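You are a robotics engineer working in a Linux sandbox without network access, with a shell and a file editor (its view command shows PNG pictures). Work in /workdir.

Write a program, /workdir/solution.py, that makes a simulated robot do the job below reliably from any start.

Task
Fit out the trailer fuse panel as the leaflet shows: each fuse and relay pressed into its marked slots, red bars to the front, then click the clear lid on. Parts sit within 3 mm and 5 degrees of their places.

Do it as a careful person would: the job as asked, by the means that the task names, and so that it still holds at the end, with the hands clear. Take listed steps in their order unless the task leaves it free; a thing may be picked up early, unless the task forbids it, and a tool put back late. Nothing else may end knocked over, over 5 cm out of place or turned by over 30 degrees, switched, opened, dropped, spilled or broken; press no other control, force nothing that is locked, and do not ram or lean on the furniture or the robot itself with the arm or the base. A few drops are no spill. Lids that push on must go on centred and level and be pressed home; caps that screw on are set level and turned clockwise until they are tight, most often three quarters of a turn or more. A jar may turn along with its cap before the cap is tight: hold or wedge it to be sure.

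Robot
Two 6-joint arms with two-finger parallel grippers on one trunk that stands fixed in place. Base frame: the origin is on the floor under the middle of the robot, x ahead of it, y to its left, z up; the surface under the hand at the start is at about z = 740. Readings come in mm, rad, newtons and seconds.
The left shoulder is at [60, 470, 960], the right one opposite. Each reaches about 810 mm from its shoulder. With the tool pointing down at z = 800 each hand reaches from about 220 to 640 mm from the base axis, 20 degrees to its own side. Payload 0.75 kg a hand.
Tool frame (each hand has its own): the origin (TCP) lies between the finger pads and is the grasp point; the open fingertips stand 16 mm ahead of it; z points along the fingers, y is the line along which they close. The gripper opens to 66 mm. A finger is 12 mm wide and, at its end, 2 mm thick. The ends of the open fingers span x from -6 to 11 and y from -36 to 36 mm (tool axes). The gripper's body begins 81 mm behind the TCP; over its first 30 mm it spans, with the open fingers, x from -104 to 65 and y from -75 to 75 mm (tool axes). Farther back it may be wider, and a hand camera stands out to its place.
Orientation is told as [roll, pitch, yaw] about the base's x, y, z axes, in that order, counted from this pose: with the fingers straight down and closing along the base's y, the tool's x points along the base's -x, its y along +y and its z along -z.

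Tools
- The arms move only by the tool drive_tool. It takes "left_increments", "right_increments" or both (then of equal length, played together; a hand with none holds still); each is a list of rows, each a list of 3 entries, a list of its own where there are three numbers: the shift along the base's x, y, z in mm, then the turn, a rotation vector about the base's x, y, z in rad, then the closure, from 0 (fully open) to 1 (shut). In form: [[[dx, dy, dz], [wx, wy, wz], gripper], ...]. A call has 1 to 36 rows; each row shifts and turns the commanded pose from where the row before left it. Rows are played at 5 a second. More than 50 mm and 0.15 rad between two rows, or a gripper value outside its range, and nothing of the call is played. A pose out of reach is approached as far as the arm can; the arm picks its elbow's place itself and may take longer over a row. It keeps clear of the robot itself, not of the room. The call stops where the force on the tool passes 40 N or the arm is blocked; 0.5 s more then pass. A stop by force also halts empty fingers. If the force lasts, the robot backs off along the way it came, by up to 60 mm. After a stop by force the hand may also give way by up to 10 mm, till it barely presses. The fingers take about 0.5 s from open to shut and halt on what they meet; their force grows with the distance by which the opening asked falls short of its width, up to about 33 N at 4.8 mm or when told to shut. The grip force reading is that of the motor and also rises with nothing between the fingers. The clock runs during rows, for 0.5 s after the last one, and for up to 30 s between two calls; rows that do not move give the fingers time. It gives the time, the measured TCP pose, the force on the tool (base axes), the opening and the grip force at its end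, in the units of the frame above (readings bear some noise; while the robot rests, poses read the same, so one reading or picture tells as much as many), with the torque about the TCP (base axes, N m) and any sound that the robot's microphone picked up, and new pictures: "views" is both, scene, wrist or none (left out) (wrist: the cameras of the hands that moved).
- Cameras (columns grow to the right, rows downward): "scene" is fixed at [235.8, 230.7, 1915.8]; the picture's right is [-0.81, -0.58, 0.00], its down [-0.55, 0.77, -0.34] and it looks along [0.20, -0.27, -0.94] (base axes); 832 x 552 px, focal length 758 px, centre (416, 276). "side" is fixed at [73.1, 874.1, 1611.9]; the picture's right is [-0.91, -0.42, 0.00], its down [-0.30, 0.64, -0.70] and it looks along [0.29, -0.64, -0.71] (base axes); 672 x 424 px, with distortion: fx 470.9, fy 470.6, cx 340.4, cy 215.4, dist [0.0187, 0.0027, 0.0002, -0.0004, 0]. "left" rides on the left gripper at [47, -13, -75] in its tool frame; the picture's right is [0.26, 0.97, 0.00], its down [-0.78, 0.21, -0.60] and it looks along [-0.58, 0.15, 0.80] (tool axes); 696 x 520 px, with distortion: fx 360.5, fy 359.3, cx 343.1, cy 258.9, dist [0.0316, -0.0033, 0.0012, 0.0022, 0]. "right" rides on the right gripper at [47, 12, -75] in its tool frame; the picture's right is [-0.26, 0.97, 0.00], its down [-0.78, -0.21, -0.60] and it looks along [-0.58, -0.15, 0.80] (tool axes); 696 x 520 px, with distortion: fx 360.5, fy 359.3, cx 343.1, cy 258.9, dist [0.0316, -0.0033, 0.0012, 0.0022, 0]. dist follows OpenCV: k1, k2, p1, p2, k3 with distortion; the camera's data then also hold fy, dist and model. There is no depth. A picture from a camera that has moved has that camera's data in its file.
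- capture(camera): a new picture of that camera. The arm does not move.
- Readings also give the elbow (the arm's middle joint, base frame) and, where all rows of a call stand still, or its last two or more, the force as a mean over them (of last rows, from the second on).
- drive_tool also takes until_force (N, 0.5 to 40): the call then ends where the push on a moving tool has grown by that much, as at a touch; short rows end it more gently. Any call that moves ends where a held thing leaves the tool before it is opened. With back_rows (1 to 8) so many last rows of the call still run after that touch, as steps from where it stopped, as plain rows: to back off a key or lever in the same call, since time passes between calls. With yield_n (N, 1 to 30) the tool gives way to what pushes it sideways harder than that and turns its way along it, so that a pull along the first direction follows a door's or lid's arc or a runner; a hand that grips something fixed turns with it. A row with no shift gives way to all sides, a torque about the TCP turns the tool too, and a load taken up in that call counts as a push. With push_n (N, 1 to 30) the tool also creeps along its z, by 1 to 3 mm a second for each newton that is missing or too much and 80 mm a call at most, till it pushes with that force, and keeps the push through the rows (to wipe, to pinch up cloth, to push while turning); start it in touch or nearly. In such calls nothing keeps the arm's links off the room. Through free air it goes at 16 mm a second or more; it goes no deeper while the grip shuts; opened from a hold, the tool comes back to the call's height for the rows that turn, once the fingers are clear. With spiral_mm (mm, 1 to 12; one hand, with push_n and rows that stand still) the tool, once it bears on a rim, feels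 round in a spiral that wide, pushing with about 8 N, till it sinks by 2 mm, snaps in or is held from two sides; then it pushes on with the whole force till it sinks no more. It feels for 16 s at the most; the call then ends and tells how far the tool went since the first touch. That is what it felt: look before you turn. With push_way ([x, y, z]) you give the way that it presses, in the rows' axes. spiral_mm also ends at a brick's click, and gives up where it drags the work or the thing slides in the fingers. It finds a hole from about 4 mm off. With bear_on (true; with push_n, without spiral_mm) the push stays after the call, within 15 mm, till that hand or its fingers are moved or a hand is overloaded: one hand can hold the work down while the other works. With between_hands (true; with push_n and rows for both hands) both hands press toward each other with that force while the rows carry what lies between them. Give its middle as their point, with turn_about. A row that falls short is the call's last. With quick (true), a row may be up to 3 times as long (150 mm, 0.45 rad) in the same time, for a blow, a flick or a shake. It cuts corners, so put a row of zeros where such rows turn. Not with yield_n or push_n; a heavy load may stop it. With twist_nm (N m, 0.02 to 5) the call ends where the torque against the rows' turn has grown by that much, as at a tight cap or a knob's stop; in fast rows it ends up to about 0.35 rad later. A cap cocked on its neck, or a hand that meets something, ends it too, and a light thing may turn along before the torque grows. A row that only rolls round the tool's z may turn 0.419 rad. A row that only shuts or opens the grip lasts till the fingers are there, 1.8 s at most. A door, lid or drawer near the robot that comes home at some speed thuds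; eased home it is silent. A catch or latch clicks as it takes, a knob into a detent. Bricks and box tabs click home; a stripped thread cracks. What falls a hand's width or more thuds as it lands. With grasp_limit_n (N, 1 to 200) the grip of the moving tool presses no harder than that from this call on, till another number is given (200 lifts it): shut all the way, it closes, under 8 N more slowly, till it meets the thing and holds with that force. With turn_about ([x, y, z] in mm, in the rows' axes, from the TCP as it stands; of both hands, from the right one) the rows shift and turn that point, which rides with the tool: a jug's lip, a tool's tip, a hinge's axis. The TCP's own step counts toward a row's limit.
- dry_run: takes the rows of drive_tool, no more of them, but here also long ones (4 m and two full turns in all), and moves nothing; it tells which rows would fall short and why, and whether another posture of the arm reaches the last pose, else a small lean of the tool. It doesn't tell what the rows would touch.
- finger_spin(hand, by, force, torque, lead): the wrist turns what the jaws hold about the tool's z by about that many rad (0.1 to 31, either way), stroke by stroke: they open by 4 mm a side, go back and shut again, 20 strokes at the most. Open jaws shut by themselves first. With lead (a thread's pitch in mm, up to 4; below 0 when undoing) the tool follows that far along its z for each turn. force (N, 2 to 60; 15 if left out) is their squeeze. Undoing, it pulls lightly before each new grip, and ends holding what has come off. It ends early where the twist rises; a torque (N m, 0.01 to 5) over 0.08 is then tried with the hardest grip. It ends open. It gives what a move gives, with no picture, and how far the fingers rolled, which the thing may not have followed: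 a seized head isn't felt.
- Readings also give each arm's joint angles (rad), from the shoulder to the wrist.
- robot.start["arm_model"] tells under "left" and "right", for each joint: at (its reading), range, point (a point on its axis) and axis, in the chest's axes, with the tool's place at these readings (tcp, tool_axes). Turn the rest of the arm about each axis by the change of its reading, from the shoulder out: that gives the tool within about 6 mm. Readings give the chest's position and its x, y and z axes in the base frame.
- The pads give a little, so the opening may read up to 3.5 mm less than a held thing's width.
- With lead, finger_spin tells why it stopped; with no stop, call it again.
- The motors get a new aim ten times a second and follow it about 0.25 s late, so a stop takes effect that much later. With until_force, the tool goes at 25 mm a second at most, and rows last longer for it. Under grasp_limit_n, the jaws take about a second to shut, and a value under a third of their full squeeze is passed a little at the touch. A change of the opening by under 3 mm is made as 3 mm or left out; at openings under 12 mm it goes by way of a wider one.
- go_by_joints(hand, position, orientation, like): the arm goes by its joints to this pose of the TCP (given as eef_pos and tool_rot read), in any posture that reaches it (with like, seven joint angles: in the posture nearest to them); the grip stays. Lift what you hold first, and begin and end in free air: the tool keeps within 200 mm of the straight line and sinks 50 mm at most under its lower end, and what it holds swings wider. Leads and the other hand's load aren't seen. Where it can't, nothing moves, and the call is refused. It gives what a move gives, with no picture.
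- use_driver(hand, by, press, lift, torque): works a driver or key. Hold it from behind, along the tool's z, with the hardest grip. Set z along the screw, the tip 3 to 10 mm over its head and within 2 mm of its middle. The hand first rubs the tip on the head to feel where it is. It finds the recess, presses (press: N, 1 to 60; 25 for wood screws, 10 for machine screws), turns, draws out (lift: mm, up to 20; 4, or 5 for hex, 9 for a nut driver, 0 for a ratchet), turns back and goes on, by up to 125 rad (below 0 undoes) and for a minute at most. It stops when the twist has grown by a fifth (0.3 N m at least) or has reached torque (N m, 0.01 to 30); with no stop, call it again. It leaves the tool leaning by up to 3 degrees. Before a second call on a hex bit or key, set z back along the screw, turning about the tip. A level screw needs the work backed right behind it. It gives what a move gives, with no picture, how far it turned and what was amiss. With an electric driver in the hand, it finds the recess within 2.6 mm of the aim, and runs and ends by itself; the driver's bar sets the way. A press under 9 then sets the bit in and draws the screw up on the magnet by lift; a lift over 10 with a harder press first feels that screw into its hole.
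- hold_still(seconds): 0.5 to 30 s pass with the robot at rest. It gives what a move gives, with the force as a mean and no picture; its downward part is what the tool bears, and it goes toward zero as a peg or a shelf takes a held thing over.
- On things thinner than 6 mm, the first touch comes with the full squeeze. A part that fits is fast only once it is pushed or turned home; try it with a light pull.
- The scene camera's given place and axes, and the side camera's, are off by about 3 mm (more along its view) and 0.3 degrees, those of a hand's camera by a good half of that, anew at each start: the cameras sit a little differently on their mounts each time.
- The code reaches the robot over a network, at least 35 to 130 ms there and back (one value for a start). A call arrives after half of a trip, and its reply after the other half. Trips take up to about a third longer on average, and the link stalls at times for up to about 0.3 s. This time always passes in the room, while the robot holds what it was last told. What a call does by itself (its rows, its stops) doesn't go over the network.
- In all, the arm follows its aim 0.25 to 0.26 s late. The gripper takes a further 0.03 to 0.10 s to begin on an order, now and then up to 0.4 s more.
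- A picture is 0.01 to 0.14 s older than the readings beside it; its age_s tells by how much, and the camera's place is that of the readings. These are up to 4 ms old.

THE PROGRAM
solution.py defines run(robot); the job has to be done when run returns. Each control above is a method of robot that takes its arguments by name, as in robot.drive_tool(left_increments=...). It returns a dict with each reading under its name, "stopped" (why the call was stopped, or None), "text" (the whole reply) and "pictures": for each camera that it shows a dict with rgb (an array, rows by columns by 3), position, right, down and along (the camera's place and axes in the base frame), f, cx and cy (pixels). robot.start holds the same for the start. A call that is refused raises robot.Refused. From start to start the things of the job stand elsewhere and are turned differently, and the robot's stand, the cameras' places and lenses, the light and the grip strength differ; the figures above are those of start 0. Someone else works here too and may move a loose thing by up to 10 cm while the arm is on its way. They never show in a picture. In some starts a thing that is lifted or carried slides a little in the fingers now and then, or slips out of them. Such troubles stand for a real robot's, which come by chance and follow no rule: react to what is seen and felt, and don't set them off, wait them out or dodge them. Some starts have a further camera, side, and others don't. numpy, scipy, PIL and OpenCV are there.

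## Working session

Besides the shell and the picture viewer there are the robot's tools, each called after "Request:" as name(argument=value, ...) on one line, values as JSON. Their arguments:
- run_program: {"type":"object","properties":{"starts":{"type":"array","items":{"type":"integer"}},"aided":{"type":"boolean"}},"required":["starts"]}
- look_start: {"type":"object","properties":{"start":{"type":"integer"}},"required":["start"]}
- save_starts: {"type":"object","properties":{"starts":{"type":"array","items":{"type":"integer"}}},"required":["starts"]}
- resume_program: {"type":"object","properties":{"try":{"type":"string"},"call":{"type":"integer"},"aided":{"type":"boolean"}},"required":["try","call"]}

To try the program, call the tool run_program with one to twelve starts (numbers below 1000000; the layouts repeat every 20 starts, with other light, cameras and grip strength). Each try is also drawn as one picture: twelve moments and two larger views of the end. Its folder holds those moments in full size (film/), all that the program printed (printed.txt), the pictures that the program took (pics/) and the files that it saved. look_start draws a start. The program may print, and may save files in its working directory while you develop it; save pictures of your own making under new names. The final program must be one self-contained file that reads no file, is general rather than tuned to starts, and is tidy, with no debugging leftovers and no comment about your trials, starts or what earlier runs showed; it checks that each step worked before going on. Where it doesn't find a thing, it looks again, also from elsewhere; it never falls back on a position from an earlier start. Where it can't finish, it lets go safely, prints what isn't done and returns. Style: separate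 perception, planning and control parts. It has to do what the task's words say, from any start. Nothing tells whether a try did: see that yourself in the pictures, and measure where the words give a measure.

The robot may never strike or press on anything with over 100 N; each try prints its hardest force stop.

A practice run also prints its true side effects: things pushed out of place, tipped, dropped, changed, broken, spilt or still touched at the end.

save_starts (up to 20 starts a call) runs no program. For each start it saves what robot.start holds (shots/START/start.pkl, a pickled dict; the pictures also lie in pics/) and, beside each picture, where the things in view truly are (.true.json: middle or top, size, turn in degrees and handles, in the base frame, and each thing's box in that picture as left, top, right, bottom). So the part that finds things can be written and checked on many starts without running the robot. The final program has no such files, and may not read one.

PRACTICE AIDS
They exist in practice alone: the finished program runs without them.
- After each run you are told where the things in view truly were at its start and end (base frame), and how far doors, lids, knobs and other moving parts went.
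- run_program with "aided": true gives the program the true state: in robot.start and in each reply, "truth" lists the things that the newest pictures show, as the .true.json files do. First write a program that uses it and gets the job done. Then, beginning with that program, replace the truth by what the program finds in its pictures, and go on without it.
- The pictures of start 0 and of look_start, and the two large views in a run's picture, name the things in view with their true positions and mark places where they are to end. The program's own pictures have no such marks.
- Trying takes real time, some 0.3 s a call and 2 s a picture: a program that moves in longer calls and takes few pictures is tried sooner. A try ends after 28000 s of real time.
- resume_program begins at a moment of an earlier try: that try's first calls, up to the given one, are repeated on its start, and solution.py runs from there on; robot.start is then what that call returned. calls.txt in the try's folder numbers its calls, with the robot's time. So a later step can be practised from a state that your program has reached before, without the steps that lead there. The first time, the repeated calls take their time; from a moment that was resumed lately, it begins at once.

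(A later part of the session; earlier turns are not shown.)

```bash
cd /workdir; cat src/i_job.py
```

```text
# ======================================================================================================================
# Control: the job
# ======================================================================================================================
SETBACKS = (Trouble, ValueError, cv2.error)  # the last two come of pictures that make no sense


class Handling:
    """Takes one part with one hand and puts it in one place."""

    # Force in N, and degrees by which the part is rocked under it.
    FIRM_PUSHES = ((1, 0), (3, 0), (6, 0), (10, 0), (14, 0), (18, 0), (21, 0), (24, 0),
                   (18, 3), (18, -3), (27, 0), (21, 5), (21, -5))
    LIGHT_PUSHES = tuple((force, 0) for force in range(1, 7))

    def __init__(self, scene, arm, planner, grasp):
        self.scene, self.arm, self.planner, self.grasp = scene, arm, planner, grasp
        self.part, self.obstacles = planner.part, planner.obstacles
        self.as_taken = None  # the part's pose in the camera's frame
        self.farther = 0.0  # how much farther from the camera the held part is felt to be than it looks
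        self.tries_left = 2 if planner.fallen else 4  # a fallen relay may not have shown its bar

    @property
    def holding(self):
        return self.part.carrier is self.arm

    def carry_out(self):
        """Brings the part to its seat, or to a stopover on the way there."""
        self.tries_left -= 1
        if not self.holding:
            self.pick()
        where = self.stuck_in()
        if where is None:
            self.arm.rise(45)
            where = self.choose_place()
            if where.slotted:
                self.enter(where, self.take_aim(where, [self.part.kind.travel + height for height in self.part.kind.hovers]))
            else:
                self.set_down(where, self.take_aim(where, (20, 12)))
        if where.slotted:
            self.push_home(where)
        self.let_go(where.carrier, where.pose if where.slotted else self.part.pose)
        self.check_place(where)
        self.scene.in_order = True
        if self.planner.fallen:
            self.part.failed_grasps.append(self.grasp)  # so that stopovers don't lead round in a circle

    def pick(self):
        arm, part, tool = self.arm, self.part, self.grasp.tool
        self.reach_round(self.hover())
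        arm.grip(0)
        print('   shut', arm.opening, arm.force)  # dbg
        if not arm.holds(self.grasp.width):
            raise Trouble(f"the fingers missed {part.name}")
        in_plane = difference(invert(arm.pose) @ part.pose, invert(tool)) * (1, 0, 1, 0, 1, 0)
        part.carrier, part.offset = arm, advance(invert(tool), in_plane)
        self.as_taken = invert(arm.calibration.mount(arm.side)) @ part.offset

    def hover(self):
        """Looks at the part from close above it. Gives the aim that would bring the fingers round it."""
        arm, part, tool = self.arm, self.part, self.grasp.tool
        goal = part.pose @ tool
        arm.grip(self.obstacles.opening(goal, self.grasp.width))
        hover = shift(*-22 * goal[:2, 2], 36) @ goal
        arm.travel(raised(hover, STROKE_HEIGHT), self.obstacles)
        aim = arm.aim_for(hover)
        for gain in (1, 0.6):
            arm.stroke(aim)
            aim = advance(aim, gain * difference(hover, arm.pose))
        self.scene.identify(arm.look(), part)
        return advance(aim, difference(part.pose @ tool, hover))

    def reach_round(self, aim):
        arm, part, tool = self.arm, self.part, self.grasp.tool
        lowest = aim[2, 3] - 10
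        for tolerance in np.linspace(2, 3.5, 6):
            arm.stroke(aim)
            if length((part.pose @ tool - arm.pose)[:3, 3]) < tolerance:
                self.scene.locate(arm.look(), part, 2.5 if self.planner.fallen else 0.8)
            error = difference(part.pose @ tool, arm.pose)
            print('   reach', error * D6, arm.force)  # dbg
            if length(error[:3]) < tolerance:
                return
            if aim[2, 3] + error[2] < lowest:
                break
            aim = advance(aim, 0.7 * error)
        part.failed_grasps += [self.grasp] * 2
        raise Trouble(f"the fingers don't get round {part.name}")

    def stuck_in(self):
        """The seat in which the held part sticks, or None if it is free."""
        for seat in self.planner.seats:
            miss = self.miss(seat, 0)
            if length(miss[:2]) < 4 and miss[2] > -6 and length(miss[3:]) < 0.2 and not self.comes_out():
                return seat
        return None

    def comes_out(self):
        """Pulls lightly at the held part."""
        arm = self.arm
        aim, start = arm.aim, arm.pose
        for force in (0, 4, 8, 12):
            arm.follow([arm.pressing(raised(aim, 8), -force, start[:3, 3])], 4, rest=2)
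            print('   pull', force, arm.pose[2, 3] - start[2, 3], arm.force)  # dbg
            if arm.pose[2, 3] - start[2, 3] > 3:
                return True
        arm.follow([aim], 6, rest=2)
        return False

    def choose_place(self):
        """A lid that has sunk in the fingers goes back to the table, to be taken anew."""
        part, planner = self.part, self.planner
        sunk = self.measure_hold(self.arm.look())
        if sunk > 8 and part.kind is LID and planner.here.pose[2, 3] < TABLE_HEIGHT + 3:
            return planner.here
        where = planner.choose_place(self.as_held())
        if where is None:
            self.tries_left = 0
            raise Trouble(f"{part.name} can't be put anywhere as it is held")
        print('   place', where.final, to_vector(where.offset) * D6)  # dbg
        return where

    def as_held(self):
        return Grasp(self.arm.side, invert(self.part.offset), self.grasp.width, slack=3.0)

    def sight_line(self):
        return unit((self.part.pose - self.arm.camera)[:3, 3])

    def measure_hold(self, view):
        sunk = self.scene.measure_hold(view, self.part, self.as_taken)
        self.part.rest_on(self.arm, shift(*self.farther * self.sight_line()) @ self.part.pose)
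        return sunk

    def miss(self, where, height):
        """Shift and turn that would bring the part's blades to a height above their place."""
        tip = shift(z=-self.part.kind.blades)
        return difference(raised(where.pose @ tip, height), self.part.pose @ tip)

    def corrected(self, aim, miss):
        tip = self.part.offset @ shift(z=-self.part.kind.blades)
        return advance(aim @ tip, miss) @ invert(tip)

    def look(self, where):
        """A view that is tied to the panel, if the place is on it."""
        view = self.arm.look()
        if where.carrier is self.scene.panel:
            self.scene.see_panel(self.arm, view)
        return view

    def approach(self, where, height):
        """Travels to above a place. Gives a first aim for it."""
        goal = where.pose @ invert(self.part.offset)
        level = TRAVEL_LEVEL if self.part.kind is LID else LOW_LEVEL
        self.arm.travel(raised(goal, height + STROKE_HEIGHT), self.obstacles, level)
        return self.arm.aim_for(goal)

    def take_aim(self, where, heights):
        """Hovers over a place at falling heights. Gives the aim that would put the part there."""
        aim, gain = self.approach(where, heights[0]), 1.0
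        for height in heights:
            self.arm.stroke(raised(aim, height))
            self.measure_hold(self.look(where))
            print('   hover', self.miss(where, height) * D6)  # dbg
            aim, gain = self.corrected(aim, gain * self.miss(where, height)), 0.7
        return aim

    def enter(self, where, aim):
        """Comes down lightly again and again, each time aiming better, until the part has gone in a little way."""
        arm, travel = self.arm, self.part.kind.travel
        aim = raised(aim, travel - 3.5)
        near_misses, lowest = 0, aim[2, 3] - 10
        for attempt in range(16):
            arm.stroke(aim)
            print('   peck', self.miss(where, travel) * D6, arm.force)  # dbg
            if 0.7 < self.miss(where, travel)[2] < 2:
                arm.follow([raised(arm.aim, -4)], 2, rest=1)
                print('   sink', self.miss(where, travel) * D6, arm.force)  # dbg
            if self.miss(where, travel)[2] >= 2:
                self.measure_hold(self.look(where))
                if self.miss(where, travel)[2] > 1.5:
                    return
            elif attempt % 2 == 0:
                self.measure_hold(self.look(where))
            miss = self.miss(where, travel)
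            near_misses += length(miss[:2]) < 0.7
            spiral = 0.5 * np.sqrt(max(near_misses - 2, 0)) * np.array([np.cos(2.4 * near_misses), np.sin(2.4 * near_misses)])
            lower = max(miss[2] - 2, lowest - aim[2, 3]) if miss[2] < -0.6 else 0
            aim = self.corrected(aim, np.r_[0.5 * (miss[:2] + spiral), lower, 0.3 * miss[3:]])
        self.stands_on_rim(where)

    def stands_on_rim(self, where):
        """Ends a try. The height at which the part stands tells how far from the camera it is."""
        self.farther += np.clip(self.miss(where, self.part.kind.travel)[2] / min(self.sight_line()[2], -0.4), -4, 4)
        raise Trouble(f"{self.part.name} doesn't go in")

    def push_home(self, where):
        """Pushes harder step by step until the part clicks; at a stopover, lightly until it stands."""
        arm, start = self.arm, self.arm.pose
        aim, arm.clicked = arm.aim, False
        for force, rock in self.FIRM_PUSHES if where.final else self.LIGHT_PUSHES:
            unloaded = raised(aim, arm.pose[2, 3] - start[2, 3])
            rocked = self.corrected(raised(unloaded, -3), np.r_[0, 0, 0, rock * DEG * arm.pose[:3, 1]])
            arm.follow([arm.pressing(rocked, force, self.part.pose[:3, 3])], 3, rest=2)
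            print('   push', force, rock, self.miss(where, 0) * D6, arm.force)  # dbg
            to_go = -self.miss(where, 0)[2]
            if arm.clicked or (to_go > 6 and force > 10) or (to_go < 1 and not where.final):
                break
        arm.follow([raised(aim, arm.pose[2, 3] - start[2, 3])], 6, rest=2)
        print('   eased', self.miss(where, 0) * D6, arm.force)  # dbg
        if to_go > 6 and not arm.clicked:
            self.stands_on_rim(where)
        if where.final and not arm.clicked:
            self.check_fast(where)

    def check_fast(self, where):
        """Tests a part whose click was not heard. One that stands proud is left in its slots, to be taken anew."""
        self.measure_hold(self.look(where))
        print('   unheard', self.miss(where, 0) * D6)  # dbg
        stands_proud = self.miss(where, 0)[2] < -2
        if stands_proud:
            self.let_go(where.carrier, self.part.pose)
        if stands_proud or self.comes_out():
            raise Trouble(f"{self.part.name} doesn't click home")

    def set_down(self, where, aim, height=3):
        """Creeps down from a height until the part stands."""
        self.arm.stroke(raised(aim, height))
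        stalls = 0
        for _ in range(8 + height // 2):
            level = self.part.pose[2, 3]
            self.arm.follow([raised(self.arm.aim, -2.5)], 2, rest=1)
            print('   lower', self.miss(where, 0) * D6, self.arm.force)  # dbg
            stalls = stalls + 1 if level - self.part.pose[2, 3] < 0.5 else 0
            if stalls >= (1 if self.miss(where, 0)[2] > -1.5 else 4):
                break

    def let_go(self, carrier, pose):
        self.part.rest_on(carrier, pose)
        self.arm.grip(self.obstacles.opening(self.arm.pose, self.grasp.width))
        self.arm.rise(35)

    def check_place(self, where):
        """Checks that the part has stayed where it was put."""
        part = self.part
        try:
            self.scene.locate(self.look(where), part, 1.3)
        except Trouble:
            self.arm.rise(35)
            self.scene.locate(self.look(where), part, 1.3)
        error = difference(part.pose, where.pose)
        print('   left at', error * D6)  # dbg
        if where.final:
            if length(error[:3]) > 2.8 or length(error[3:]) > 4.5 * DEG:
                raise Trouble(f"{part.name} doesn't sit in its place")
            part.offset, part.fast = where.offset, True

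    def recover(self, for_good=False):
        """After a failed try: keeps the part in the hand if that is worth another one, and else frees the hand."""
        arm, part = self.arm, self.part
        if self.holding and arm.holds(self.grasp.width):
            if self.tries_left > 0 and not for_good:
                return
            self.put_aside()
        else:
            part.lost = self.holding or len(part.failed_grasps) > 0
            if arm.closure == 1:
                self.let_go(None if self.holding else part.carrier, part.pose)
            arm.rise(30)
        part.failed_grasps.append(self.grasp)

    def put_aside(self):
        """Sets the held part down on the table, by feel; one that sticks in its seat is left there."""
        part = self.part
        if self.stuck_in():
            return self.let_go(self.scene.panel, part.pose)
        self.arm.rise(45)
        where = self.planner.any_place(self.as_held()) or self.planner.here
        self.set_down(where, self.approach(where, 12), 12)
        self.let_go(None, part.pose)
        part.lost = True


class Job:
    TRIES, MOVES_PER_PART = 20, 6
    TABLE_MIDDLE = np.array([400, 0, TABLE_HEIGHT])

    def __init__(self, robot):
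        self.robot = robot
        self.scene = Scene(Calibration(robot.start))
        self.arms = {side: Arm(robot, side, self.scene.calibration) for side in SIDES}
        self.handling = None

    def work(self):
        self.persist(self.get_bearings)
        for kind in (RELAY, FUSE, LID):
            while parts := [part for part in self.scene.parts if part.kind is kind and not part.fast]:
                self.persist(self.fit_one, parts)

    def persist(self, step, *arguments):
        for _ in range(self.TRIES - 1):
            try:
                return step(*arguments)
            except SETBACKS as trouble:
                print(f"Trying again, since {trouble}.")
        return step(*arguments)

    def wind_up(self):
        """Frees the hands and draws them back."""
        with suppress(*SETBACKS):
            if self.handling:
                self.handling.recover(for_good=True)
        for arm in self.arms.values():
            with suppress(*SETBACKS):
                self.rest(arm)

    def rest(self, arm):
        if length((arm.aim - REST_POSES[arm.side])[:3, 3]) > 40:
            arm.travel(REST_POSES[arm.side], Obstacles(self.scene))

    def views_of(self, arm, target, count, nearest):
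        """A hand's views of a point from several sides."""
        obstacles = Obstacles(self.scene)
        for pose in viewpoints(arm.side, target, obstacles, count, nearest, self.scene.random):
            arm.travel(pose, obstacles)
            yield arm.look()
        self.rest(arm)

    def survey(self):
        for arm in self.arms.values():
            self.rest(arm)
        self.scene.survey(self.robot.capture(camera="scene")["pictures"]["scene"])

    def get_bearings(self):
        """Finds all things, with the hands' cameras if need be, and learns how each hand's readings err."""
        scene = self.scene
        self.survey()
        for arm in self.arms.values():
            if scene.panel in scene.missing():
                self.look_out(arm)
        if scene.panel in scene.missing():
            raise Trouble("the panel is not in view")
        for arm in self.arms.values():
            near_end = place(scene.panel.pose, (-40 if arm.side == "left" else 40, 0, 0))
            if sum(scene.see_panel(arm, view) for view in self.views_of(arm, near_end, 4, 90)) < 2:
                raise Trouble(f"the {arm.side} hand's camera doesn't make out the panel")
        for arm in self.arms.values():
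            if scene.missing():
                self.look_out(arm)
        if scene.missing():
            raise Trouble(f"{scene.missing()[0].name} is not in view")

    def look_out(self, arm):
        own_side = self.TABLE_MIDDLE + 0.2 * arm.shoulder[1] * Y
        for view in self.views_of(arm, own_side, 3, 280):
            self.scene.find_missing(view)

    def seek(self, part):
        """Looks from close by at each place where a lost part may be."""
        for poses in self.scene.hiding_places(part):
            target = raised(poses, 60 if part.kind is LID else 0)[:, :3, 3].mean(axis=0)
            for arm in sorted(self.arms.values(), key=lambda arm: length(arm.shoulder - target)):
                if views := list(self.views_of(arm, target, 3, 90)):
                    self.scene.recognise(views, part, poses)
                    break
            if not part.lost:
                return
        raise Trouble(f"{part.name} is not to be seen")

    def prepare(self, parts):
        """Chooses which part to take next, and how."""
        self.survey()
        for part in parts:
            if part.lost:
                self.seek(part)
        part = next_part(self.scene, sorted(parts, key=lambda part: part.carrier in self.scene.blocks.values()))
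        planner = Planner(self.scene, part)
        grasp = planner.choose_grasp()
        if grasp is None:
            part.lost = part.carrier is None
            raise Trouble(f"no hand can bring {part.name} to its place")
        print('  ==', part.name, grasp.side, to_vector(grasp.tool @ POINTING_DOWN) * D6)  # dbg
        return Handling(self.scene, self.arms[grasp.side], planner, grasp)

    def fit_one(self, parts):
        """Moves parts until one more of them is fast. A handling that is left over has had a failed try."""
        if self.handling:
            self.handling.recover()
        for _ in range(self.MOVES_PER_PART):
            if not (self.handling and self.handling.holding):
                self.handling = None
                self.handling = self.prepare(parts)
            self.handling.carry_out()
            self.handling = None
            if any(part.fast for part in parts):
                return
        raise Trouble("the stopovers lead nowhere")


def run(robot):
    job = Job(robot)
    try:
        job.work()
    except SETBACKS as trouble:
        print(f"Stopped, since {trouble}.")
    job.wind_up()
    undone = [part.name for part in job.scene.parts if not part.fast]
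    print("Not fitted: " + ", ".join(undone) + "." if undone else "All relays, fuses and the lid are fitted.")
```

```bash
cd /workdir; cat src/h_arm.py; cat src/b1_things.py; cat src/b2_robot.py; cat dev/x_weak.py; cat dev/build.py
```

```text
# ======================================================================================================================
# Control: one arm
# ======================================================================================================================
class Arm:
    """Keeps track of the commanded pose (the aim), which the soft joints follow only roughly."""

    STIFFNESS = np.array([250, 258, 250, 80, 83, 30]) * 1000.0  # of the joints, in N mm per rad
    STOPS = np.array([[-3.04, -1.8, 0.3, -3.04, 0.05, -3.04], [3.04, 1.217, 3.09, 3.04, 2.19, 3.04]])

    def __init__(self, robot, side, calibration):
        self.robot, self.side, self.calibration = robot, side, calibration
        self.shoulder = SHOULDERS[side]
        self.read(robot.start)
        self.aim = read_pose(robot.start, side)
        self.closure = 0.0
        self.clicked = False

    def read(self, reply):
        self.reply = reply
        self.joints = read_joints(reply, self.side)
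        self.opening = reply[self.side + "_width"]
        self.force = np.array(reply.get(self.side + "_mean force", reply[self.side + "_ft_force"]), float)

    @property
    def pose(self):
        return self.calibration.tool(self.side, self.joints)

    @property
    def camera(self):
        return self.pose @ self.calibration.mount(self.side)

    def play(self, aims, views="none"):
        """Drives through aims, one a row."""
        for first in range(0, len(aims), 36):
            rows = []
            for aim in aims[first:first + 36]:
                joints = inverse(self.shoulder, within_reach(self.side, aim, WRIST_REACH + 6))
                aim = forward(self.shoulder, np.clip(joints, *self.STOPS))[0]
                step = difference(aim, self.aim)
                rows.append([step[:3].tolist(), step[3:].tolist(), self.closure])
                self.aim = aim
            try:
                self.read(self.robot.drive_tool(**{self.side + "_increments": rows}, views=views))
            except self.robot.Refused as refusal:
                self.aim = read_pose(self.reply, self.side)
                raise Trouble(f"a move of the {self.side} arm was refused: {refusal}") from None
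            heard = " ".join(line for line in self.reply["text"].splitlines() if line.startswith("heard"))
            self.clicked |= "snap" in heard or "click" in heard
            if self.reply["stopped"] or "out of reach" in self.reply["text"]:
                self.aim = read_pose(self.reply, self.side)
                raise Trouble(f"the {self.side} arm was stopped: {self.reply['stopped'] or 'out of reach'}")

    def follow(self, aims, pace=25.0, rest=0):
        """Goes straight from aim to aim, at pace mm a row at most."""
        rows = [self.aim]
        for aim in aims:
            start, step = rows[-1], difference(aim, rows[-1])
            count = int(max(length(step[:3]) / pace, length(step[3:]) / 0.12)) + 1
            rows += [advance(start, step * k / count) for k in range(1, count + 1)]
        self.play(rows[1:] + rows[-1:] * rest)

    def aim_for(self, pose):
        return forward(self.shoulder, self.calibration.joints_for(self.side, pose))[0]

    def travel(self, pose, obstacles, level=TRAVEL_LEVEL):
        self.follow(route(self.side, self.aim, self.aim_for(pose), obstacles, level), 35)

    def rise(self, height):
        self.follow([raised(self.aim, height)], 10)

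    def stroke(self, aim):
        """Rises and comes down on an aim, always alike, so that the joints' friction leaves the tool off it always alike."""
        top = raised(aim, STROKE_HEIGHT)
        sideways = np.array([-np.sin(self.joints[0]), np.cos(self.joints[0]), 0])
        self.follow([raised(self.aim, max(top[2, 3] - self.aim[2, 3], 0)), shift(*10 * sideways) @ top, top]
                    + [raised(aim, STROKE_HEIGHT * share) for share in (0.6, 0.3, 0.1, 0)], rest=1)

    def pressing(self, aim, force, point):
        """The aim at which a tool that bears on something at a point pushes straight down harder by force."""
        wrench = -force * np.r_[Z, np.cross(point - self.pose[:3, 3], Z)]
        yielding = wrench @ forward(self.shoulder, self.joints)[1] / self.STIFFNESS
        return forward(self.shoulder, inverse(self.shoulder, aim) + yielding)[0]

    def grip(self, opening):
        self.closure = float(np.clip(1 - opening / 66, 0, 1))
        self.play([self.aim] * 4)

    def holds(self, width):
        return self.closure == 1 and -3.5 < self.opening - width < 1.5

    def look(self):
        self.play([self.aim], views="wrist")
        view = View(self.reply["pictures"][self.side], self.camera)
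        for finger in finger_poses(self.opening + (3.6 if self.closure == 1 else 1)):
            view.cover(FINGER, self.pose @ finger)
        return view


# ======================================================================================================================
# The things of the job
# ======================================================================================================================
# Their frames have x to the right, y to the back and z up. The origin is the middle of the face that a thing sits on;
# the panel's is the middle of its top.
TABLE_HEIGHT, PANEL_HEIGHT, BLOCK_HEIGHT = 740.0, 30.0, 20.0
TABLE, WOOD, STEEL, BRASS, SMOKE = (180, 158, 136), (138, 103, 76), (150, 152, 160), (190, 155, 80), (120, 113, 103)
BLACK, DARK, WHITE, BAR_RED, TIN = (15, 15, 15), (58, 57, 58), (215, 210, 200), (205, 55, 55), (195, 195, 195)

# In the leaflet's order: each part's place along its row, and its colour.
RELAYS = {"TAIL": (52, (220, 215, 212)), "STOP": (0, (58, 85, 170)), "TURN": (-52, (135, 135, 143))}
FUSES = {"50": (57, (200, 55, 55)), "40": (19, (220, 115, 50)), "30": (-19, (64, 155, 88)), "20": (-57, (215, 180, 50))}
RELAY_ROW, FUSE_ROW = 24.0, -21.0
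RELAY_BLADES = ((-8.8, 0, False), (8.8, 0, False), (0, -7.2, False), (0, 8.85, True))
FUSE_BLADES = (-6.6, 6.6)
BARE_PANEL_SPOTS = ((-38, -15), (0, -15), (38, -15))


@dataclass(eq=False)
class Kind:
    """How a sort of part is held and put in."""
    widths: dict  # between the pads, for each yaw of the hand in the part's frame
    hold: float  # height of the place to hold it by
    blades: float  # how far they reach below the origin
    travel: float  # from the first touch of the slots to home
    hovers: tuple  # heights above that touch at which to take aim
    ways_round: tuple  # yaws in which it fits
    pockets: tuple = ()  # places along its wooden block


ON_A_SIDE = tuple(turn(axis, angle * DEG) for axis in (X, Y) for angle in (90, -90))
RELAY = Kind({0: 27.3, 90: 27.3, 180: 27.3, 270: 27.3}, 15.0, 11.0, 11.0, (14, 8), (0,), (-64, 0, 64))
FUSE = Kind({0: 8.9, 90: 29.2, 180: 8.9, 270: 29.2}, 13.0, 12.7, 12.7, (14, 8), (0, 180), (-69, -23, 23, 69))
LID = Kind({0: 11.5, 180: 11.5}, 53.0, 0.0, 8.0, (40, 33, 8), (0, 180))


@dataclass(eq=False)
class Thing:
    name: str
    shape: Shape
    hull: list  # plain boxes round it, to keep clear of
    carrier: object = None  # the block, panel or arm that bears it; None for the table
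    offset: np.ndarray = None  # its pose in its carrier's frame; None while it is not found

    @property
    def pose(self):
        return self.offset if self.carrier is None else self.carrier.pose @ self.offset

    def rest_on(self, carrier, pose):
        self.carrier, self.offset = carrier, pose if carrier is None else invert(carrier.pose) @ pose


@dataclass(eq=False)
class Part(Thing):
    kind: Kind = None
    seat: np.ndarray = None  # in the panel's frame
    fast: bool = False
    lost: bool = False  # then its pose is only the last one known
    failed_grasps: list = field(default_factory=list)

    @property
    def colour(self):
        return self.shape.solids[-1].colour


def box(width, depth, bottom, top, colour=BLACK, marks=(), bevel=0.0, at=(0, 0), **options):
    return Solid(box_corners(width, depth, bottom, top, bevel, at), colour, marks, **options)


def blade(x, y, across, width, reach, metal):
    """A flat blade with a tapered end; across tells whether its width runs along x."""
    half_outline = ((width / 2, 0), (width / 2, 1.5 - reach), (width / 2 - 1.2, -reach))
    return Solid([(x + (side * w if across else t), y + (t if across else side * w), z)
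                  for w, z in half_outline for side in (-1, 1) for t in (-0.4, 0.4)], metal)


def make_relay(name, x, colour):
    blades = [blade(*where, 6.3, RELAY.blades, BRASS) for where in RELAY_BLADES]
    body = [box(28, 28, 0, 2.8, (40, 38, 38), bevel=0.5),
            box(27.3, 27.3, 3, 25.9, colour, [(0, -9.5, 22.1, 5.05, BAR_RED)], bevel=0.8)]
    hull = [box(28, 28, 0, 26), box(19, 20, -RELAY.blades, 0)]
    return Part(f"the {name} relay", Shape(blades + body, 1.5), hull, kind=RELAY, seat=shift(x, RELAY_ROW))


def make_fuse(name, x, colour):
    blades = [blade(dx, 0, True, 8, FUSE.blades, TIN) for dx in FUSE_BLADES]
    body = [box(28.1, 7.8, 0, 20, colour, bevel=0.8), box(29.2, 8.9, 18, 21.6, colour, bevel=0.4)]
    hull = [box(29.2, 8.9, 0, 21.6), box(21.2, 1, -FUSE.blades, 0)]
    return Part(f"the {name} A fuse", Shape(blades + body, 1.0), hull, kind=FUSE, seat=shift(x, FUSE_ROW))


def make_lid():
    shape = Shape([box(162.3, 90, 0, 0.01, SMOKE, clear=True), box(168.4, 96.2, 0, 40.7, SMOKE, clear=True),
                   box(59.7, 11.5, 40.7, 59.2, DARK, bevel=1.05)], 3.0)
    return Part("the lid", shape, [box(178, 106, 0, 44), box(70, 22, 41, 62)], kind=LID, seat=shift(z=-LID.travel))


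def make_parts():
    """In the order in which they go on."""
    return ([make_relay(name, *data) for name, data in RELAYS.items()]
            + [make_fuse(name, *data) for name, data in FUSES.items()] + [make_lid()])


def panel_shape():
    marks, slots = [], []
    for x, colour in RELAYS.values():
        marks.append((x, 1.7, 30, 11, colour))
        slots += [(x + dx, RELAY_ROW + dy, *((9.4, 3.9) if across else (3.9, 9.4))) for dx, dy, across in RELAY_BLADES]
    for x, colour in FUSES.values():
        marks.append((x, -35.35, 24, 12, colour))
        slots += [(x + dx, FUSE_ROW, 11.1, 3.9) for dx in FUSE_BLADES]
    for x, y, width, depth in slots:
        marks += [(x, y, width, depth, WHITE), (x, y, width - 2, depth - 2, BLACK)]
    return Shape([box(200, 130, -30, -27, STEEL, at=(0, 8), outlined=False), box(170, 98, -27, -10, DARK, outlined=False),
                  box(159, 87, -10, 0, DARK, marks, outlined=False)], 2.5)


def ground(width, depth, colour):
    """A patch of what a thing stands on, to match it against."""
    return Shape([box(width, depth, -0.1, 0, colour)], 50)


PANEL = panel_shape()
PANEL_HULL = [box(200, 130, -30, -22, at=(0, 8)), box(170, 118, -27, -8, at=(0, 10)), box(159, 87, -10, 0)]
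BLOCK = Shape([box(60, 190, 0, BLOCK_HEIGHT, WOOD)], 6)
SHEET_PRINT = ((-50, 133, 294, 22, 120), (-135, 54, 100, 50, 55), (3, 34, 100, 55, 115), (140, 41, 100, 55, 115),
               (-135, -96, 95, 55, 130), (0, -79, 100, 62, 80), (137, -84, 122, 74, 95))
SHEET = Shape([box(420, 297, -1, 0, (205, 205, 205), [(*where, (grey,) * 3) for *where, grey in SHEET_PRINT])], 20)
SHEET_POSE = turn(X, 57 * DEG) @ shift(y=148.5)  # from the middle of its lower edge
LEAFLET_HULL = [Solid([(x, y, z) for x in (-215, 215) for y, z in ((-4, 0), (168, 270), (200, 270), (200, 0))])]


# ======================================================================================================================
# The robot
# ======================================================================================================================
ELBOW_OFFSET, UPPER_ARM, FOREARM, HAND_LENGTH = 59.55, 300.0, 300.0, 199.75
SIDES = ("left", "right")
SHOULDERS = {"left": np.array([60.0, 470.0, 960.0]), "right": np.array([60.0, -470.0, 960.0])}
POINTING_DOWN = frame(np.diag([-1.0, 1.0, -1.0]))


def about_z(angle):
    c, s = np.cos(angle), np.sin(angle)
    return np.array([[c, -s, 0], [s, c, 0], [0, 0, 1.0]])


def about_y(angle):
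    c, s = np.cos(angle), np.sin(angle)
    return np.array([[c, 0, s], [0, 1, 0], [-s, 0, c]])


def forward(shoulder, joints):
    """Tool pose and Jacobian for the joints waist, shoulder, elbow, roll, pitch and spin."""
    turret = about_z(joints[0])
    upper = turret @ about_y(joints[1])
    fore = upper @ about_y(joints[2])
    rolled = fore @ about_z(joints[3])
    tool = rolled @ about_y(joints[4]) @ about_z(joints[5])
    elbow = shoulder + upper @ (ELBOW_OFFSET, 0, UPPER_ARM)
    wrist = elbow + FOREARM * fore[:, 2]
    tip = wrist + HAND_LENGTH * tool[:, 2]
    axes = np.array([Z, turret[:, 1], turret[:, 1], fore[:, 2], rolled[:, 1], tool[:, 2]])
    pivots = np.array([shoulder, shoulder, elbow, wrist, wrist, wrist])
    return frame(tool, tip), np.c_[np.cross(axes, tip - pivots), axes].T


def inverse(shoulder, pose):
    """Joints for a tool pose; a pose out of reach gives the stretched arm."""
    wrist = pose[:3, 3] - HAND_LENGTH * pose[:3, 2] - shoulder
    upper, kink = np.hypot(ELBOW_OFFSET, UPPER_ARM), np.arctan2(ELBOW_OFFSET, UPPER_ARM)
    bend = np.arccos(np.clip((wrist @ wrist - upper ** 2 - FOREARM ** 2) / (2 * upper * FOREARM), -1, 1))
    waist = np.arctan2(wrist[1], wrist[0])
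    lift = (np.arctan2(np.hypot(*wrist[:2]), wrist[2]) - kink
            - np.arctan2(FOREARM * np.sin(bend), upper + FOREARM * np.cos(bend)))
    hand = (about_z(waist) @ about_y(lift + bend + kink)).T @ pose[:3, :3]
    return np.array([waist, lift, bend + kink, np.arctan2(hand[1, 2], hand[0, 2]),
                     np.arccos(np.clip(hand[2, 2], -1, 1)), np.arctan2(hand[2, 1], -hand[2, 0])])


def hand_pose(position, yaw, lean=0.0):
    """The tool pointing down, turned by yaw, and leaning back toward its camera by lean."""
    return shift(*position) @ turn(Z, yaw) @ turn(Y, -lean) @ POINTING_DOWN


def read_pose(reply, side):
    rotation = Rotation.from_euler("xyz", reply[side + "_tool_rot"]).as_matrix()
    return frame(rotation, reply[side + "_eef_pos"]) @ POINTING_DOWN


def read_joints(reply, side):
    """The joint readings, refined by the finer reading of the tool's position."""
    joints = np.array(reply[side + "_joint angles"])[[0, 1, 3, 4, 5, 6]] * ([-1, 1, 1, -1, 1, -1] if side == "left" else 1)
    pose, jacobian = forward(SHOULDERS[side], joints)
    weighted = jacobian.T / np.square([0.12] * 3 + [0.002] * 3)
    error = difference(read_pose(reply, side), pose)
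    return joints + np.linalg.solve(weighted @ jacobian + np.eye(6) / 0.0006 ** 2, weighted @ error)


STAND = box(280, 1400, TABLE_HEIGHT, 825, at=(40, 0))  # the part of it that the hands come near
FINGER = Solid([(x, y, z) for *xs, y, z in ((-2.7, 9.3, 0, 16), (-2.7, 9.3, 2.5, 16), (-26, 10, 0, -46), (-26, 27, 14, -46),
                                            (-26, 27, 27, -46), (-22, 10, 0, -72), (-22, 22, 27, -72)) for x in xs])
CAMERA_PROFILE = ((22, -80), (54, -71), (65, -82), (54, -94), (22, -94))
# The camera on its stalk, the rail that the fingers run on, the bracket opposite the camera, and the wrist.
HAND_BODIES = {side: [Solid([(x, sign * y, z) for x, z in CAMERA_PROFILE for y in (0, 24)]),
                      box(46, 152, -96, -72), box(96, 58, -140, -94, at=(-66, 0)), box(70, 76, -230, -96)]
               for side, sign in (("left", -1), ("right", 1))}


def finger_poses(opening):
    """Where the two fingers are in the tool's frame; one is the other's mirror image."""
    return [frame(np.diag([1, sign, 1]), (0, sign * opening / 2, 0)) for sign in (1, -1)]



# experiment: first pushes are too weak, or the click is ignored
_push=Handling.push_home; SEEN=set(); _xplay0=Arm.play; DEAF=[False]
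def _xplay(s,*a,**k):
    _xplay0(s,*a,**k)
    if DEAF[0]: s.clicked=False
def _xpush(s,where):
    if where.final and s.part.name not in SEEN:
        SEEN.add(s.part.name); k=len(SEEN)+int(abs(s.arm.robot.start['left_eef_pos'][0])*10)
        if k%3==0: s.FIRM_PUSHES=((1,0),(3,0),(6,0)); print('   WEAK')
        elif k%3==1: DEAF[0]=True; print('   DEAF')
    try: _push(s,where)
    finally: DEAF[0]=False; s.FIRM_PUSHES=Handling.FIRM_PUSHES
Arm.play=_xplay; Handling.push_home=_xpush
"""build.py -> dev/core.py ; build.py dev -> also solution.py with hooks ; build.py final -> tidy solution.py"""
import glob,sys
src=''.join(open(f).read() for f in sorted(glob.glob('/workdir/src/*.py'))).rstrip()+'\n'
hooks=open('/workdir/dev/hooks.py').read()
open('/workdir/dev/core.py','w').write(src+hooks)
if 'dev' in sys.argv: open('/workdir/solution.py','w').write(src+hooks+'\nSNAP=True\n'+''.join(open(f).read() for f in sys.argv[2:]))
if 'final' in sys.argv: open('/workdir/solution.py','w').write(''.join(l for l in src.splitlines(True) if not l.rstrip().endswith('# dbg')))
```

```bash
cd /workdir; cat src/f_scene.py
```

```text
# ======================================================================================================================
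# Perception: what stands where
# ======================================================================================================================
LEAST_SHARE = 0.55  # of a part's edges that a picture must show


class Trouble(Exception):
    """A step did not work."""


def hunt(view, things, poses, radius, count=1):
    """Searches widely, then closely. Gives the best few (score, pose) that lie apart, the best first."""
    reach = np.arange(-(radius // 170), radius // 170 + 1) * 170
    rough = [search(view, things, [shift(dx, dy) @ pose for pose in poses], min(radius, 125), 0.22)
             for dx in reach for dy in reach if np.hypot(dx, dy) < radius + 60]
    found = []
    for _, pose in sorted(rough, key=lambda entry: -entry[0])[:2 + 3 * count]:
        for near, turns in ((20, range(-9, 10, 3)), (5, (-2, -1, 0, 1, 2))):
            score, pose = search(view, things, yawed(pose, turns), near, 0.5)
        found.append((score, pose))
    apart = []
    for score, pose in sorted(found, key=lambda entry: -entry[0]):
        if all(length((pose - other)[:2, 3]) > 55 for _, other in apart):
            apart.append((score, pose))
    return apart[:count]


def on_table(shape, width, depth):
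    return [(ground(width, depth, TABLE), np.eye(4)), (shape, np.eye(4))]


def find_panel(view):
    """Its pose, or None."""
    facing_robot = shift(450, 0, TABLE_HEIGHT + PANEL_HEIGHT) @ turn(Z, -90 * DEG)
    things = [(ground(230, 160, TABLE), shift(0, 8, -PANEL_HEIGHT)), (PANEL, np.eye(4))]
    score, pose = hunt(view, things, yawed(facing_robot, range(-45, 46, 15)), 340)[0]
    print('   panel score', score)  # dbg
    return pose if score > 0.5 else None


def find_leaflet(view, panel):
    """Its pose; if it isn't seen, it is taken to stand close behind the panel."""
    behind = panel @ shift(0, 130, -PANEL_HEIGHT)
    things = [(ground(490, 100, TABLE), shift(y=20)), (SHEET, SHEET_POSE)]
    score, pose = hunt(view, things, yawed(behind, range(-30, 31, 6)), 160)[0]
    return pose if score > 0.35 else behind


def find_lid(view, lid, panel):
    """Its likeliest pose on the table, and whether it is clearly seen there."""
    things = on_table(lid.shape, 184, 112)
    top = [(ground(150, 80, SMOKE), shift(z=40.7)), (Shape(lid.shape.solids[2:]), np.eye(4))]

    def merit(score, pose):
        edges = align(view, lid.shape, pose, [3, 3, 1, 0.002, 0.002, 0.02], 3)
        return score + search(view, top, [pose], 5, 0.5)[0] + edges.share

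    if lid.offset is not None:
        score, pose = search(view, things, yawed(lid.pose, (-2, 0, 2)), 8, 0.5)
        if merit(score, pose) > 1.55:
            return pose, True
    choices = hunt(view, things, yawed(panel @ shift(z=-PANEL_HEIGHT), range(-90, 90, 15)), 340, 6)
    best, pose = max(((merit(*choice), choice[1]) for choice in choices), key=lambda choice: choice[0])
    print('   lid merit', best)  # dbg
    return pose, best > 1.5


def colour_at(view, pose, points):
    return np.log(np.median(sample(view.rgb, view.project(place(pose, points))[None])[0], axis=0) + 10)


def sort_out(view, block, parts):
    """Tells which of the parts stands in which pocket of a block. Gives how badly that fits, and their poses in its frame."""
    kind, top = parts[0].kind, parts[0].hull[0].corners.max(axis=0)
    wood = colour_at(view, block, [(x, y, BLOCK_HEIGHT) for x in (-23, 23) for y in range(-80, 81, 10)])
    face = np.array([(x, y, 1) for x in np.linspace(-0.8, 0.8, 9) for y in (-0.4, 0, 0.4)]) * top
    costs, poses = np.zeros((len(parts), len(parts))), {}
    for (i, part), (j, y) in itertools.product(enumerate(parts), enumerate(kind.pockets)):
        pocket = block @ shift(0, y, BLOCK_HEIGHT)
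        turns = range(0, 360, 90) if kind is RELAY else (0,)
        score, pose = search(view, [(ground(50, 42, WOOD), np.eye(4)), (part.shape, np.eye(4))], yawed(pocket, turns), 3, 1)
        error = colour_at(view, pose, face) - wood - np.log((part.colour + 10) / (np.array(WOOD) + 10))
        costs[i, j] = length(error - 0.5 * error.mean()) + 1 - score
        poses[i, j] = shift(0, y, BLOCK_HEIGHT) @ frame((invert(block) @ pose)[:3, :3])
    chosen = list(zip(*linear_sum_assignment(costs)))
    return np.mean([costs[pair] for pair in chosen]), [poses[pair] for pair in chosen]


def find_block(view, panel, parts):
    """The pose of the block that holds all these parts, and their poses in its frame; or None and no poses."""
    colour = np.mean([part.colour for part in parts], axis=0)
    stand_in = Shape([Solid(parts[0].hull[0].corners, colour)], 50)
    things = on_table(BLOCK, 96, 226) + [(stand_in, shift(0, y, BLOCK_HEIGHT)) for y in parts[0].kind.pockets]
    choices = []
    for score, pose in hunt(view, things, yawed(panel @ shift(z=-PANEL_HEIGHT), range(-90, 90, 12)), 400, 3):
        misfit, pockets = sort_out(view, pose, parts)
        choices.append((score - 0.5 * misfit, pose, pockets))
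    merit, pose, pockets = max(choices, key=lambda choice: choice[0])
    print('   block merit', merit)  # dbg
    return (pose, pockets) if merit > 0 else (None, [])


def follow_block(view, block, parts):
    """The pose of a block that may have been moved, with these parts still in it."""
    things = on_table(BLOCK, 96, 226) + [(part.shape, part.offset) for part in parts]
    score, pose = search(view, things, yawed(block.pose, (-4, -2, 0, 2, 4)), 12, 0.5)
    other_score, other_pose = hunt(view, things, yawed(block.pose, range(-84, 85, 12)), 125)[0]
    print('   follow', block.name, round(score, 2), round(other_score, 2), to_vector(invert(block.pose) @ other_pose) * D6)  # dbg
    return other_pose if other_score > score + 0.05 else pose


def traces(before, after, part):
    """Pixels, round where a part was lost, at which something of its colour has appeared; the clearest first."""
    old, new = (cv2.blur(view.rgb, (3, 3)) for view in (before, after))
    change = np.log((new + 20) / (old + 20))
    change = np.linalg.norm(change - np.median(change, axis=(0, 1)), axis=2)
    own, table, wood = (likeness(new, colour) for colour in (part.colour, TABLE, WOOD))
    clarity = cv2.GaussianBlur(np.clip(change / 0.2 - 0.4, 0, 1) * own ** 2 / (own + table + wood + 1e-6), (0, 0), 6)
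    below = np.r_[part.pose[:2, 3], TABLE_HEIGHT]
    distance = np.linalg.norm(np.indices(after.size).T - after.project(below), axis=2) / after.scale_at(below)
    clarity *= np.exp(-(distance / 330) ** 4)
    pixels = []
    while len(pixels) < 3 and clarity.max() > 0.03:
        pixels.append(cv2.minMaxLoc(clarity)[3])
        cv2.circle(clarity, pixels[-1], 22, 0, -1)
    return pixels


def shows_red_bar(view, relay):
    """Whether a relay's top is redder at the bar than along its other three sides."""
    bar = relay.shape.solids[-1].marks[0][0].mean(axis=0) + np.outer((-5, 0, 5), X)
    colours = [colour_at(view, pose, bar) for pose in yawed(relay.pose, range(0, 360, 90))]
    redness = [red - max(green, blue) for red, green, blue in colours]
    return redness[0] > max(redness[1:]) + 0.2


def room_in(area):
    """For each cell of the table's map, the distance to the nearest one outside an area."""
    return 5 * cv2.distanceTransform(area.astype(np.uint8), cv2.DIST_L2, 5)


class Scene:
    """What the robot knows of the things on the table."""

    def __init__(self, calibration):
        self.calibration = calibration
        self.parts = make_parts()
        self.lid = self.parts[-1]
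        self.panel = Thing("the panel", PANEL, PANEL_HULL, calibration)
        self.leaflet = Thing("the leaflet", None, LEAFLET_HULL)
        self.blocks = {RELAY: Thing("the relay block", BLOCK, BLOCK.solids), FUSE: Thing("the fuse block", BLOCK, BLOCK.solids)}
        self.overview = None  # the scene camera's latest view
        self.references = []  # its latest view of all things in their known places, and its first
        self.in_order = True  # whether the next view will be such a one
        self.anchor = None  # the panel's pose as that camera has it
        self.random = np.random.default_rng(0)

    def things(self, without=None):
        everything = [self.panel, self.leaflet, *self.blocks.values(), *self.parts]
        return [thing for thing in everything if thing.offset is not None and thing is not without]

    def missing(self):
        return [thing for thing in (self.panel, *self.blocks.values(), self.lid) if thing.offset is None]

    def screens(self, without=None):
        """The (shape, pose) pairs that may hide something from a hand's camera."""
        return [(thing.shape, thing.pose) for thing in self.things(without) if thing is not self.leaflet]

    def survey(self, picture):
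        """Brings the things' places up to date from the scene camera's picture."""
        view = self.overview = View(picture)
        if self.in_order:
            self.references, self.in_order = [view, *self.references[-1:]], False
        if self.panel.offset is None:
            self.find_missing(view)
            self.anchor = self.calibration.first_panel
            return
        if self.anchor is not None:
            view.pose = self.panel.pose @ invert(self.anchor) @ view.pose
        self.leaflet.offset = find_leaflet(view, self.panel.pose)
        for block in self.blocks.values():
            if block.offset is not None:
                block.offset = follow_block(view, block, [part for part in self.parts if part.carrier is block])
        if self.lid.offset is not None and self.lid.carrier is None and not self.lid.lost:
            self.follow_lid(view)
        self.find_missing(view)

    def follow_lid(self, view):
        pose, seen = find_lid(view, self.lid, self.panel.pose)
        if seen:
            self.lid.offset = pose

    def find_missing(self, view):
        """Looks in a wide view for what has not been found yet."""
        if self.panel.offset is None:
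            self.calibration.first_panel = find_panel(view)
            if self.calibration.first_panel is None:
                return
            self.panel.offset = np.eye(4)
            self.leaflet.offset = find_leaflet(view, self.panel.pose)
        for kind, block in self.blocks.items():
            if block.offset is None:
                parts = [part for part in self.parts if part.kind is kind]
                block.offset, pockets = find_block(view, self.panel.pose, parts)
                for part, pocket in zip(parts, pockets):
                    part.carrier, part.offset = block, pocket
        if self.lid.offset is None:
            self.follow_lid(view)

    def hiding_places(self, part):
        """Clouds of poses among which to seek a lost part, the likeliest first."""
        view, middle, count = self.overview, part.shape.middle, 24000
        if part.kind is LID:
            likeliest, seen = find_lid(view, part, self.panel.pose)
            for pose in (likeliest, part.pose) if seen else (part.pose, likeliest):
                level = shift(*pose[:2, 3], TABLE_HEIGHT + 18) @ turn(Z, np.arctan2(pose[1, 0], pose[0, 0]))
                yield scattered(np.repeat([level], count, axis=0), middle, (22, 22, 12), (0.15, 0.15, 0.2), self.random)
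            return
        attitudes = [turn(Z, yaw * DEG) @ attitude @ shift(z=-12)
                     for yaw in range(0, 360, 5) for attitude in (np.eye(4), turn(X, np.pi), *ON_A_SIDE)]
        recent, *older = (traces(before, view, part) for before in self.references)
        for pixel in itertools.chain(recent, [view.project(place(part.pose, middle))], *older):
            poses = self.random.choice(attitudes, count)
            poses[:, :3, 3] += np.linspace(*(view.on_level(pixel, TABLE_HEIGHT + height) for height in (2, 55)), count)
            yield scattered(poses, middle, 5, self.random.choice([0.03, 0.03, 0.3], (count, 1)), self.random)

    def recognise(self, views, part, poses):
        """Seeks a lost part near these poses, in views from several sides: flat on each of its faces, or leaning anyhow."""
        appraisers = [Appraiser(view, part.shape, poses[:, :3, 3].mean(axis=0)) for view in (*views, self.overview)]
        coarseness, ups = (2, (Z,)) if part.kind is LID else (1, (X, -X, Y, -Y, Z, -Z))
        choices = []
        for up in (*ups, np.zeros(3)):
            score, pose = narrow_down(appraisers, poses, coarseness, up, self.random)
            spread = np.repeat([1.2 * coarseness, 0.04], 3)
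            choices.append((score, np.mean([align(view, part.shape, pose, spread, 5).share for view in views]), pose))
        score, share, pose = max(choices, key=lambda choice: choice[0] + 2 * choice[1])
        print('   recognise', round(score, 2), round(share, 2), pose[:3, 3], round(tilt_of(pose) / DEG))  # dbg
        for view in views: snap(view, [(part.shape, pose)], 'seek%d' % views.index(view))  # dbg
        taken = any(length(place(other.pose - pose, part.shape.middle)) < (22 if part.kind is RELAY else 10)
                    for other in self.parts if other.kind is part.kind and other is not part)
        if score > 0.35 and share > LEAST_SHARE and not taken:
            pose = min(yawed(pose, part.kind.ways_round), key=lambda way: length(difference(way, part.pose)[3:]))
            on_panel = PANEL_HULL[-1].distance(place(invert(self.panel.pose), pose[:3, 3])) < 3
            part.rest_on(self.panel if on_panel else None, pose)
            part.lost = False

    def table_map(self):
        """A grid of points on the table round the panel, and whether the scene camera sees bare table at each."""
        steps = np.arange(-600, 601, 5)
        x, y = np.meshgrid(*(steps + centre for centre in self.panel.pose[:2, 3]))
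        grid = np.dstack([x, y, np.full(x.shape, TABLE_HEIGHT)])
        pixels = self.overview.project(grid)
        tones = np.log(sample(cv2.blur(self.overview.rgb, (3, 3)), pixels) + 10)
        beside_panel = tones[np.abs(np.abs(steps) - 230) < 120][:, np.abs(steps) < 60]
        change = tones - np.median(beside_panel, axis=(0, 1))
        brightness = change.mean(axis=2)
        bare = (np.linalg.norm(change - brightness[..., None], axis=2) < 0.09) & (brightness > -0.45)
        return grid, bare & ((pixels > 0) & (pixels < self.overview.size)).all(axis=2)

    def hidden_by(self, things, points):
        """Whether each point on the table is under or behind one of the things, as the scene camera sees it."""
        return np.any([solid.hides(place(invert(thing.pose), points - Z), place(invert(thing.pose), self.overview.pose[:3, 3]))
                       for thing in things for solid in thing.hull], axis=0)

    def bare_spots(self, radius, part):
        """Spots with that much bare table round them once the part is lifted."""
        grid, bare = self.table_map()
        if part.carrier is None:
            bare |= room_in(~self.hidden_by([part], grid.reshape(-1, 3)).reshape(bare.shape)) < 12
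        return grid[::2, ::2][room_in(bare)[::2, ::2] > radius]

    def doubtful_spots(self):
        """Spots near which the scene camera shows neither bare table nor a thing of the job."""
        grid, known = self.table_map()
        known |= grid[..., 0] < np.percentile(grid[known][:, 0], 1) + 10
        known[~known] = self.hidden_by(self.things(), grid[~known])
        return grid[::2, ::2][room_in(room_in(~known) < 6)[::2, ::2] < 18]

    def see_panel(self, arm, view):
        before = self.panel.pose  # dbg
        match = self.calibration.observe(arm.side, arm.joints, view, self.screens(self.panel))
        print('   panel', match and (round(match.share, 2), match.count, to_vector(invert(before) @ match.pose) * D6))  # dbg
        snap(view, [(PANEL, self.panel.pose)], 'panel')  # dbg
        return match is not None

    def locate(self, view, part, doubt):
        """Measures where a resting part is in a hand's view; doubt is how far off its known place may well be."""
        guess, size = part.pose, length(part.hull[0].corners[0, :2])
        tilt = 0.008 if tilt_of(guess) < 2 * DEG else 0.03
        spread = [doubt, doubt, 0.8 if part.carrier is not None else 1.5, tilt, tilt, 0.015 + 0.1 * doubt / size]
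        screens = [screen for screen in self.screens(part) if doubt < 3 or screen[0] is BLOCK]
        match = find(view, part.shape, guess, spread, screens, guess[:3, :3])
        print('   locate', round(match.share, 2), match.count, round(match.end_share, 2), to_vector(invert(guess) @ match.pose) * D6)  # dbg
        snap(view, [(part.shape, match.pose)], 'locate', guess)  # dbg
        if match.share < LEAST_SHARE or (part.kind is LID and doubt > 3 and match.end_share < 0.48):
            raise Trouble(f"{part.name} is not where it was")
        if part.carrier in self.blocks.values():
            part.carrier.offset = shift(*(match.pose - guess)[:2, 3]) @ part.carrier.pose
        part.rest_on(part.carrier, match.pose)

    def identify(self, view, part):
        """Locates a part before it is taken, and makes sure that it is the right one, the right way round."""
        guess = part.pose
        self.locate(view, part, 7)
        if part.carrier in self.blocks.values() and length((part.pose - guess)[:2, 3]) > 7 + 3 * len(part.failed_grasps):
            raise Trouble(f"{part.carrier.name} has been moved")
        if part.kind is RELAY and tilt_of(part.pose) < 20 * DEG and not shows_red_bar(view, part):
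            raise Trouble(f"the red bar of {part.name} is not where it was")

    def measure_hold(self, view, part, as_taken):
        """Measures how a part sits in the hand, and gives how far it has sunk.

        as_taken is its first pose in the camera's frame. It moves mostly in the plane of the pads, and there up or down.
        """
        guess = view.pose @ as_taken
        across = unit(np.cross(part.carrier.pose[:3, 1], Z))
        axes = np.array([across, np.cross(Z, across), Z]) @ guess[:3, :3]
        choices = []
        for pitch, sway, handicap in ((0.02, 0.007, 0), (0.1, 0.007, 0.02), (0.2, 0.05, 0.18)):
            match = find(view, part.shape, guess, [2.5, 1.5, 6, sway, pitch, sway], self.screens(part), axes)
            print('   hold', round(match.share, 2), match.count, to_vector(invert(guess) @ match.pose) * D6)  # dbg
            snap(view, [(part.shape, match.pose)], 'hold', guess)  # dbg
            choices.append((match.share - handicap, match.pose))
            if match.share >= LEAST_SHARE and length((match.pose - guess)[:3, 3]) < 2.8:
                break
        share, pose = max(choices, key=lambda choice: choice[0])
        if share < LEAST_SHARE - 0.1:
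            raise Trouble(f"{part.name} has moved in the fingers")
        part.rest_on(part.carrier, pose)
        return guess[2, 3] - pose[2, 3]
```

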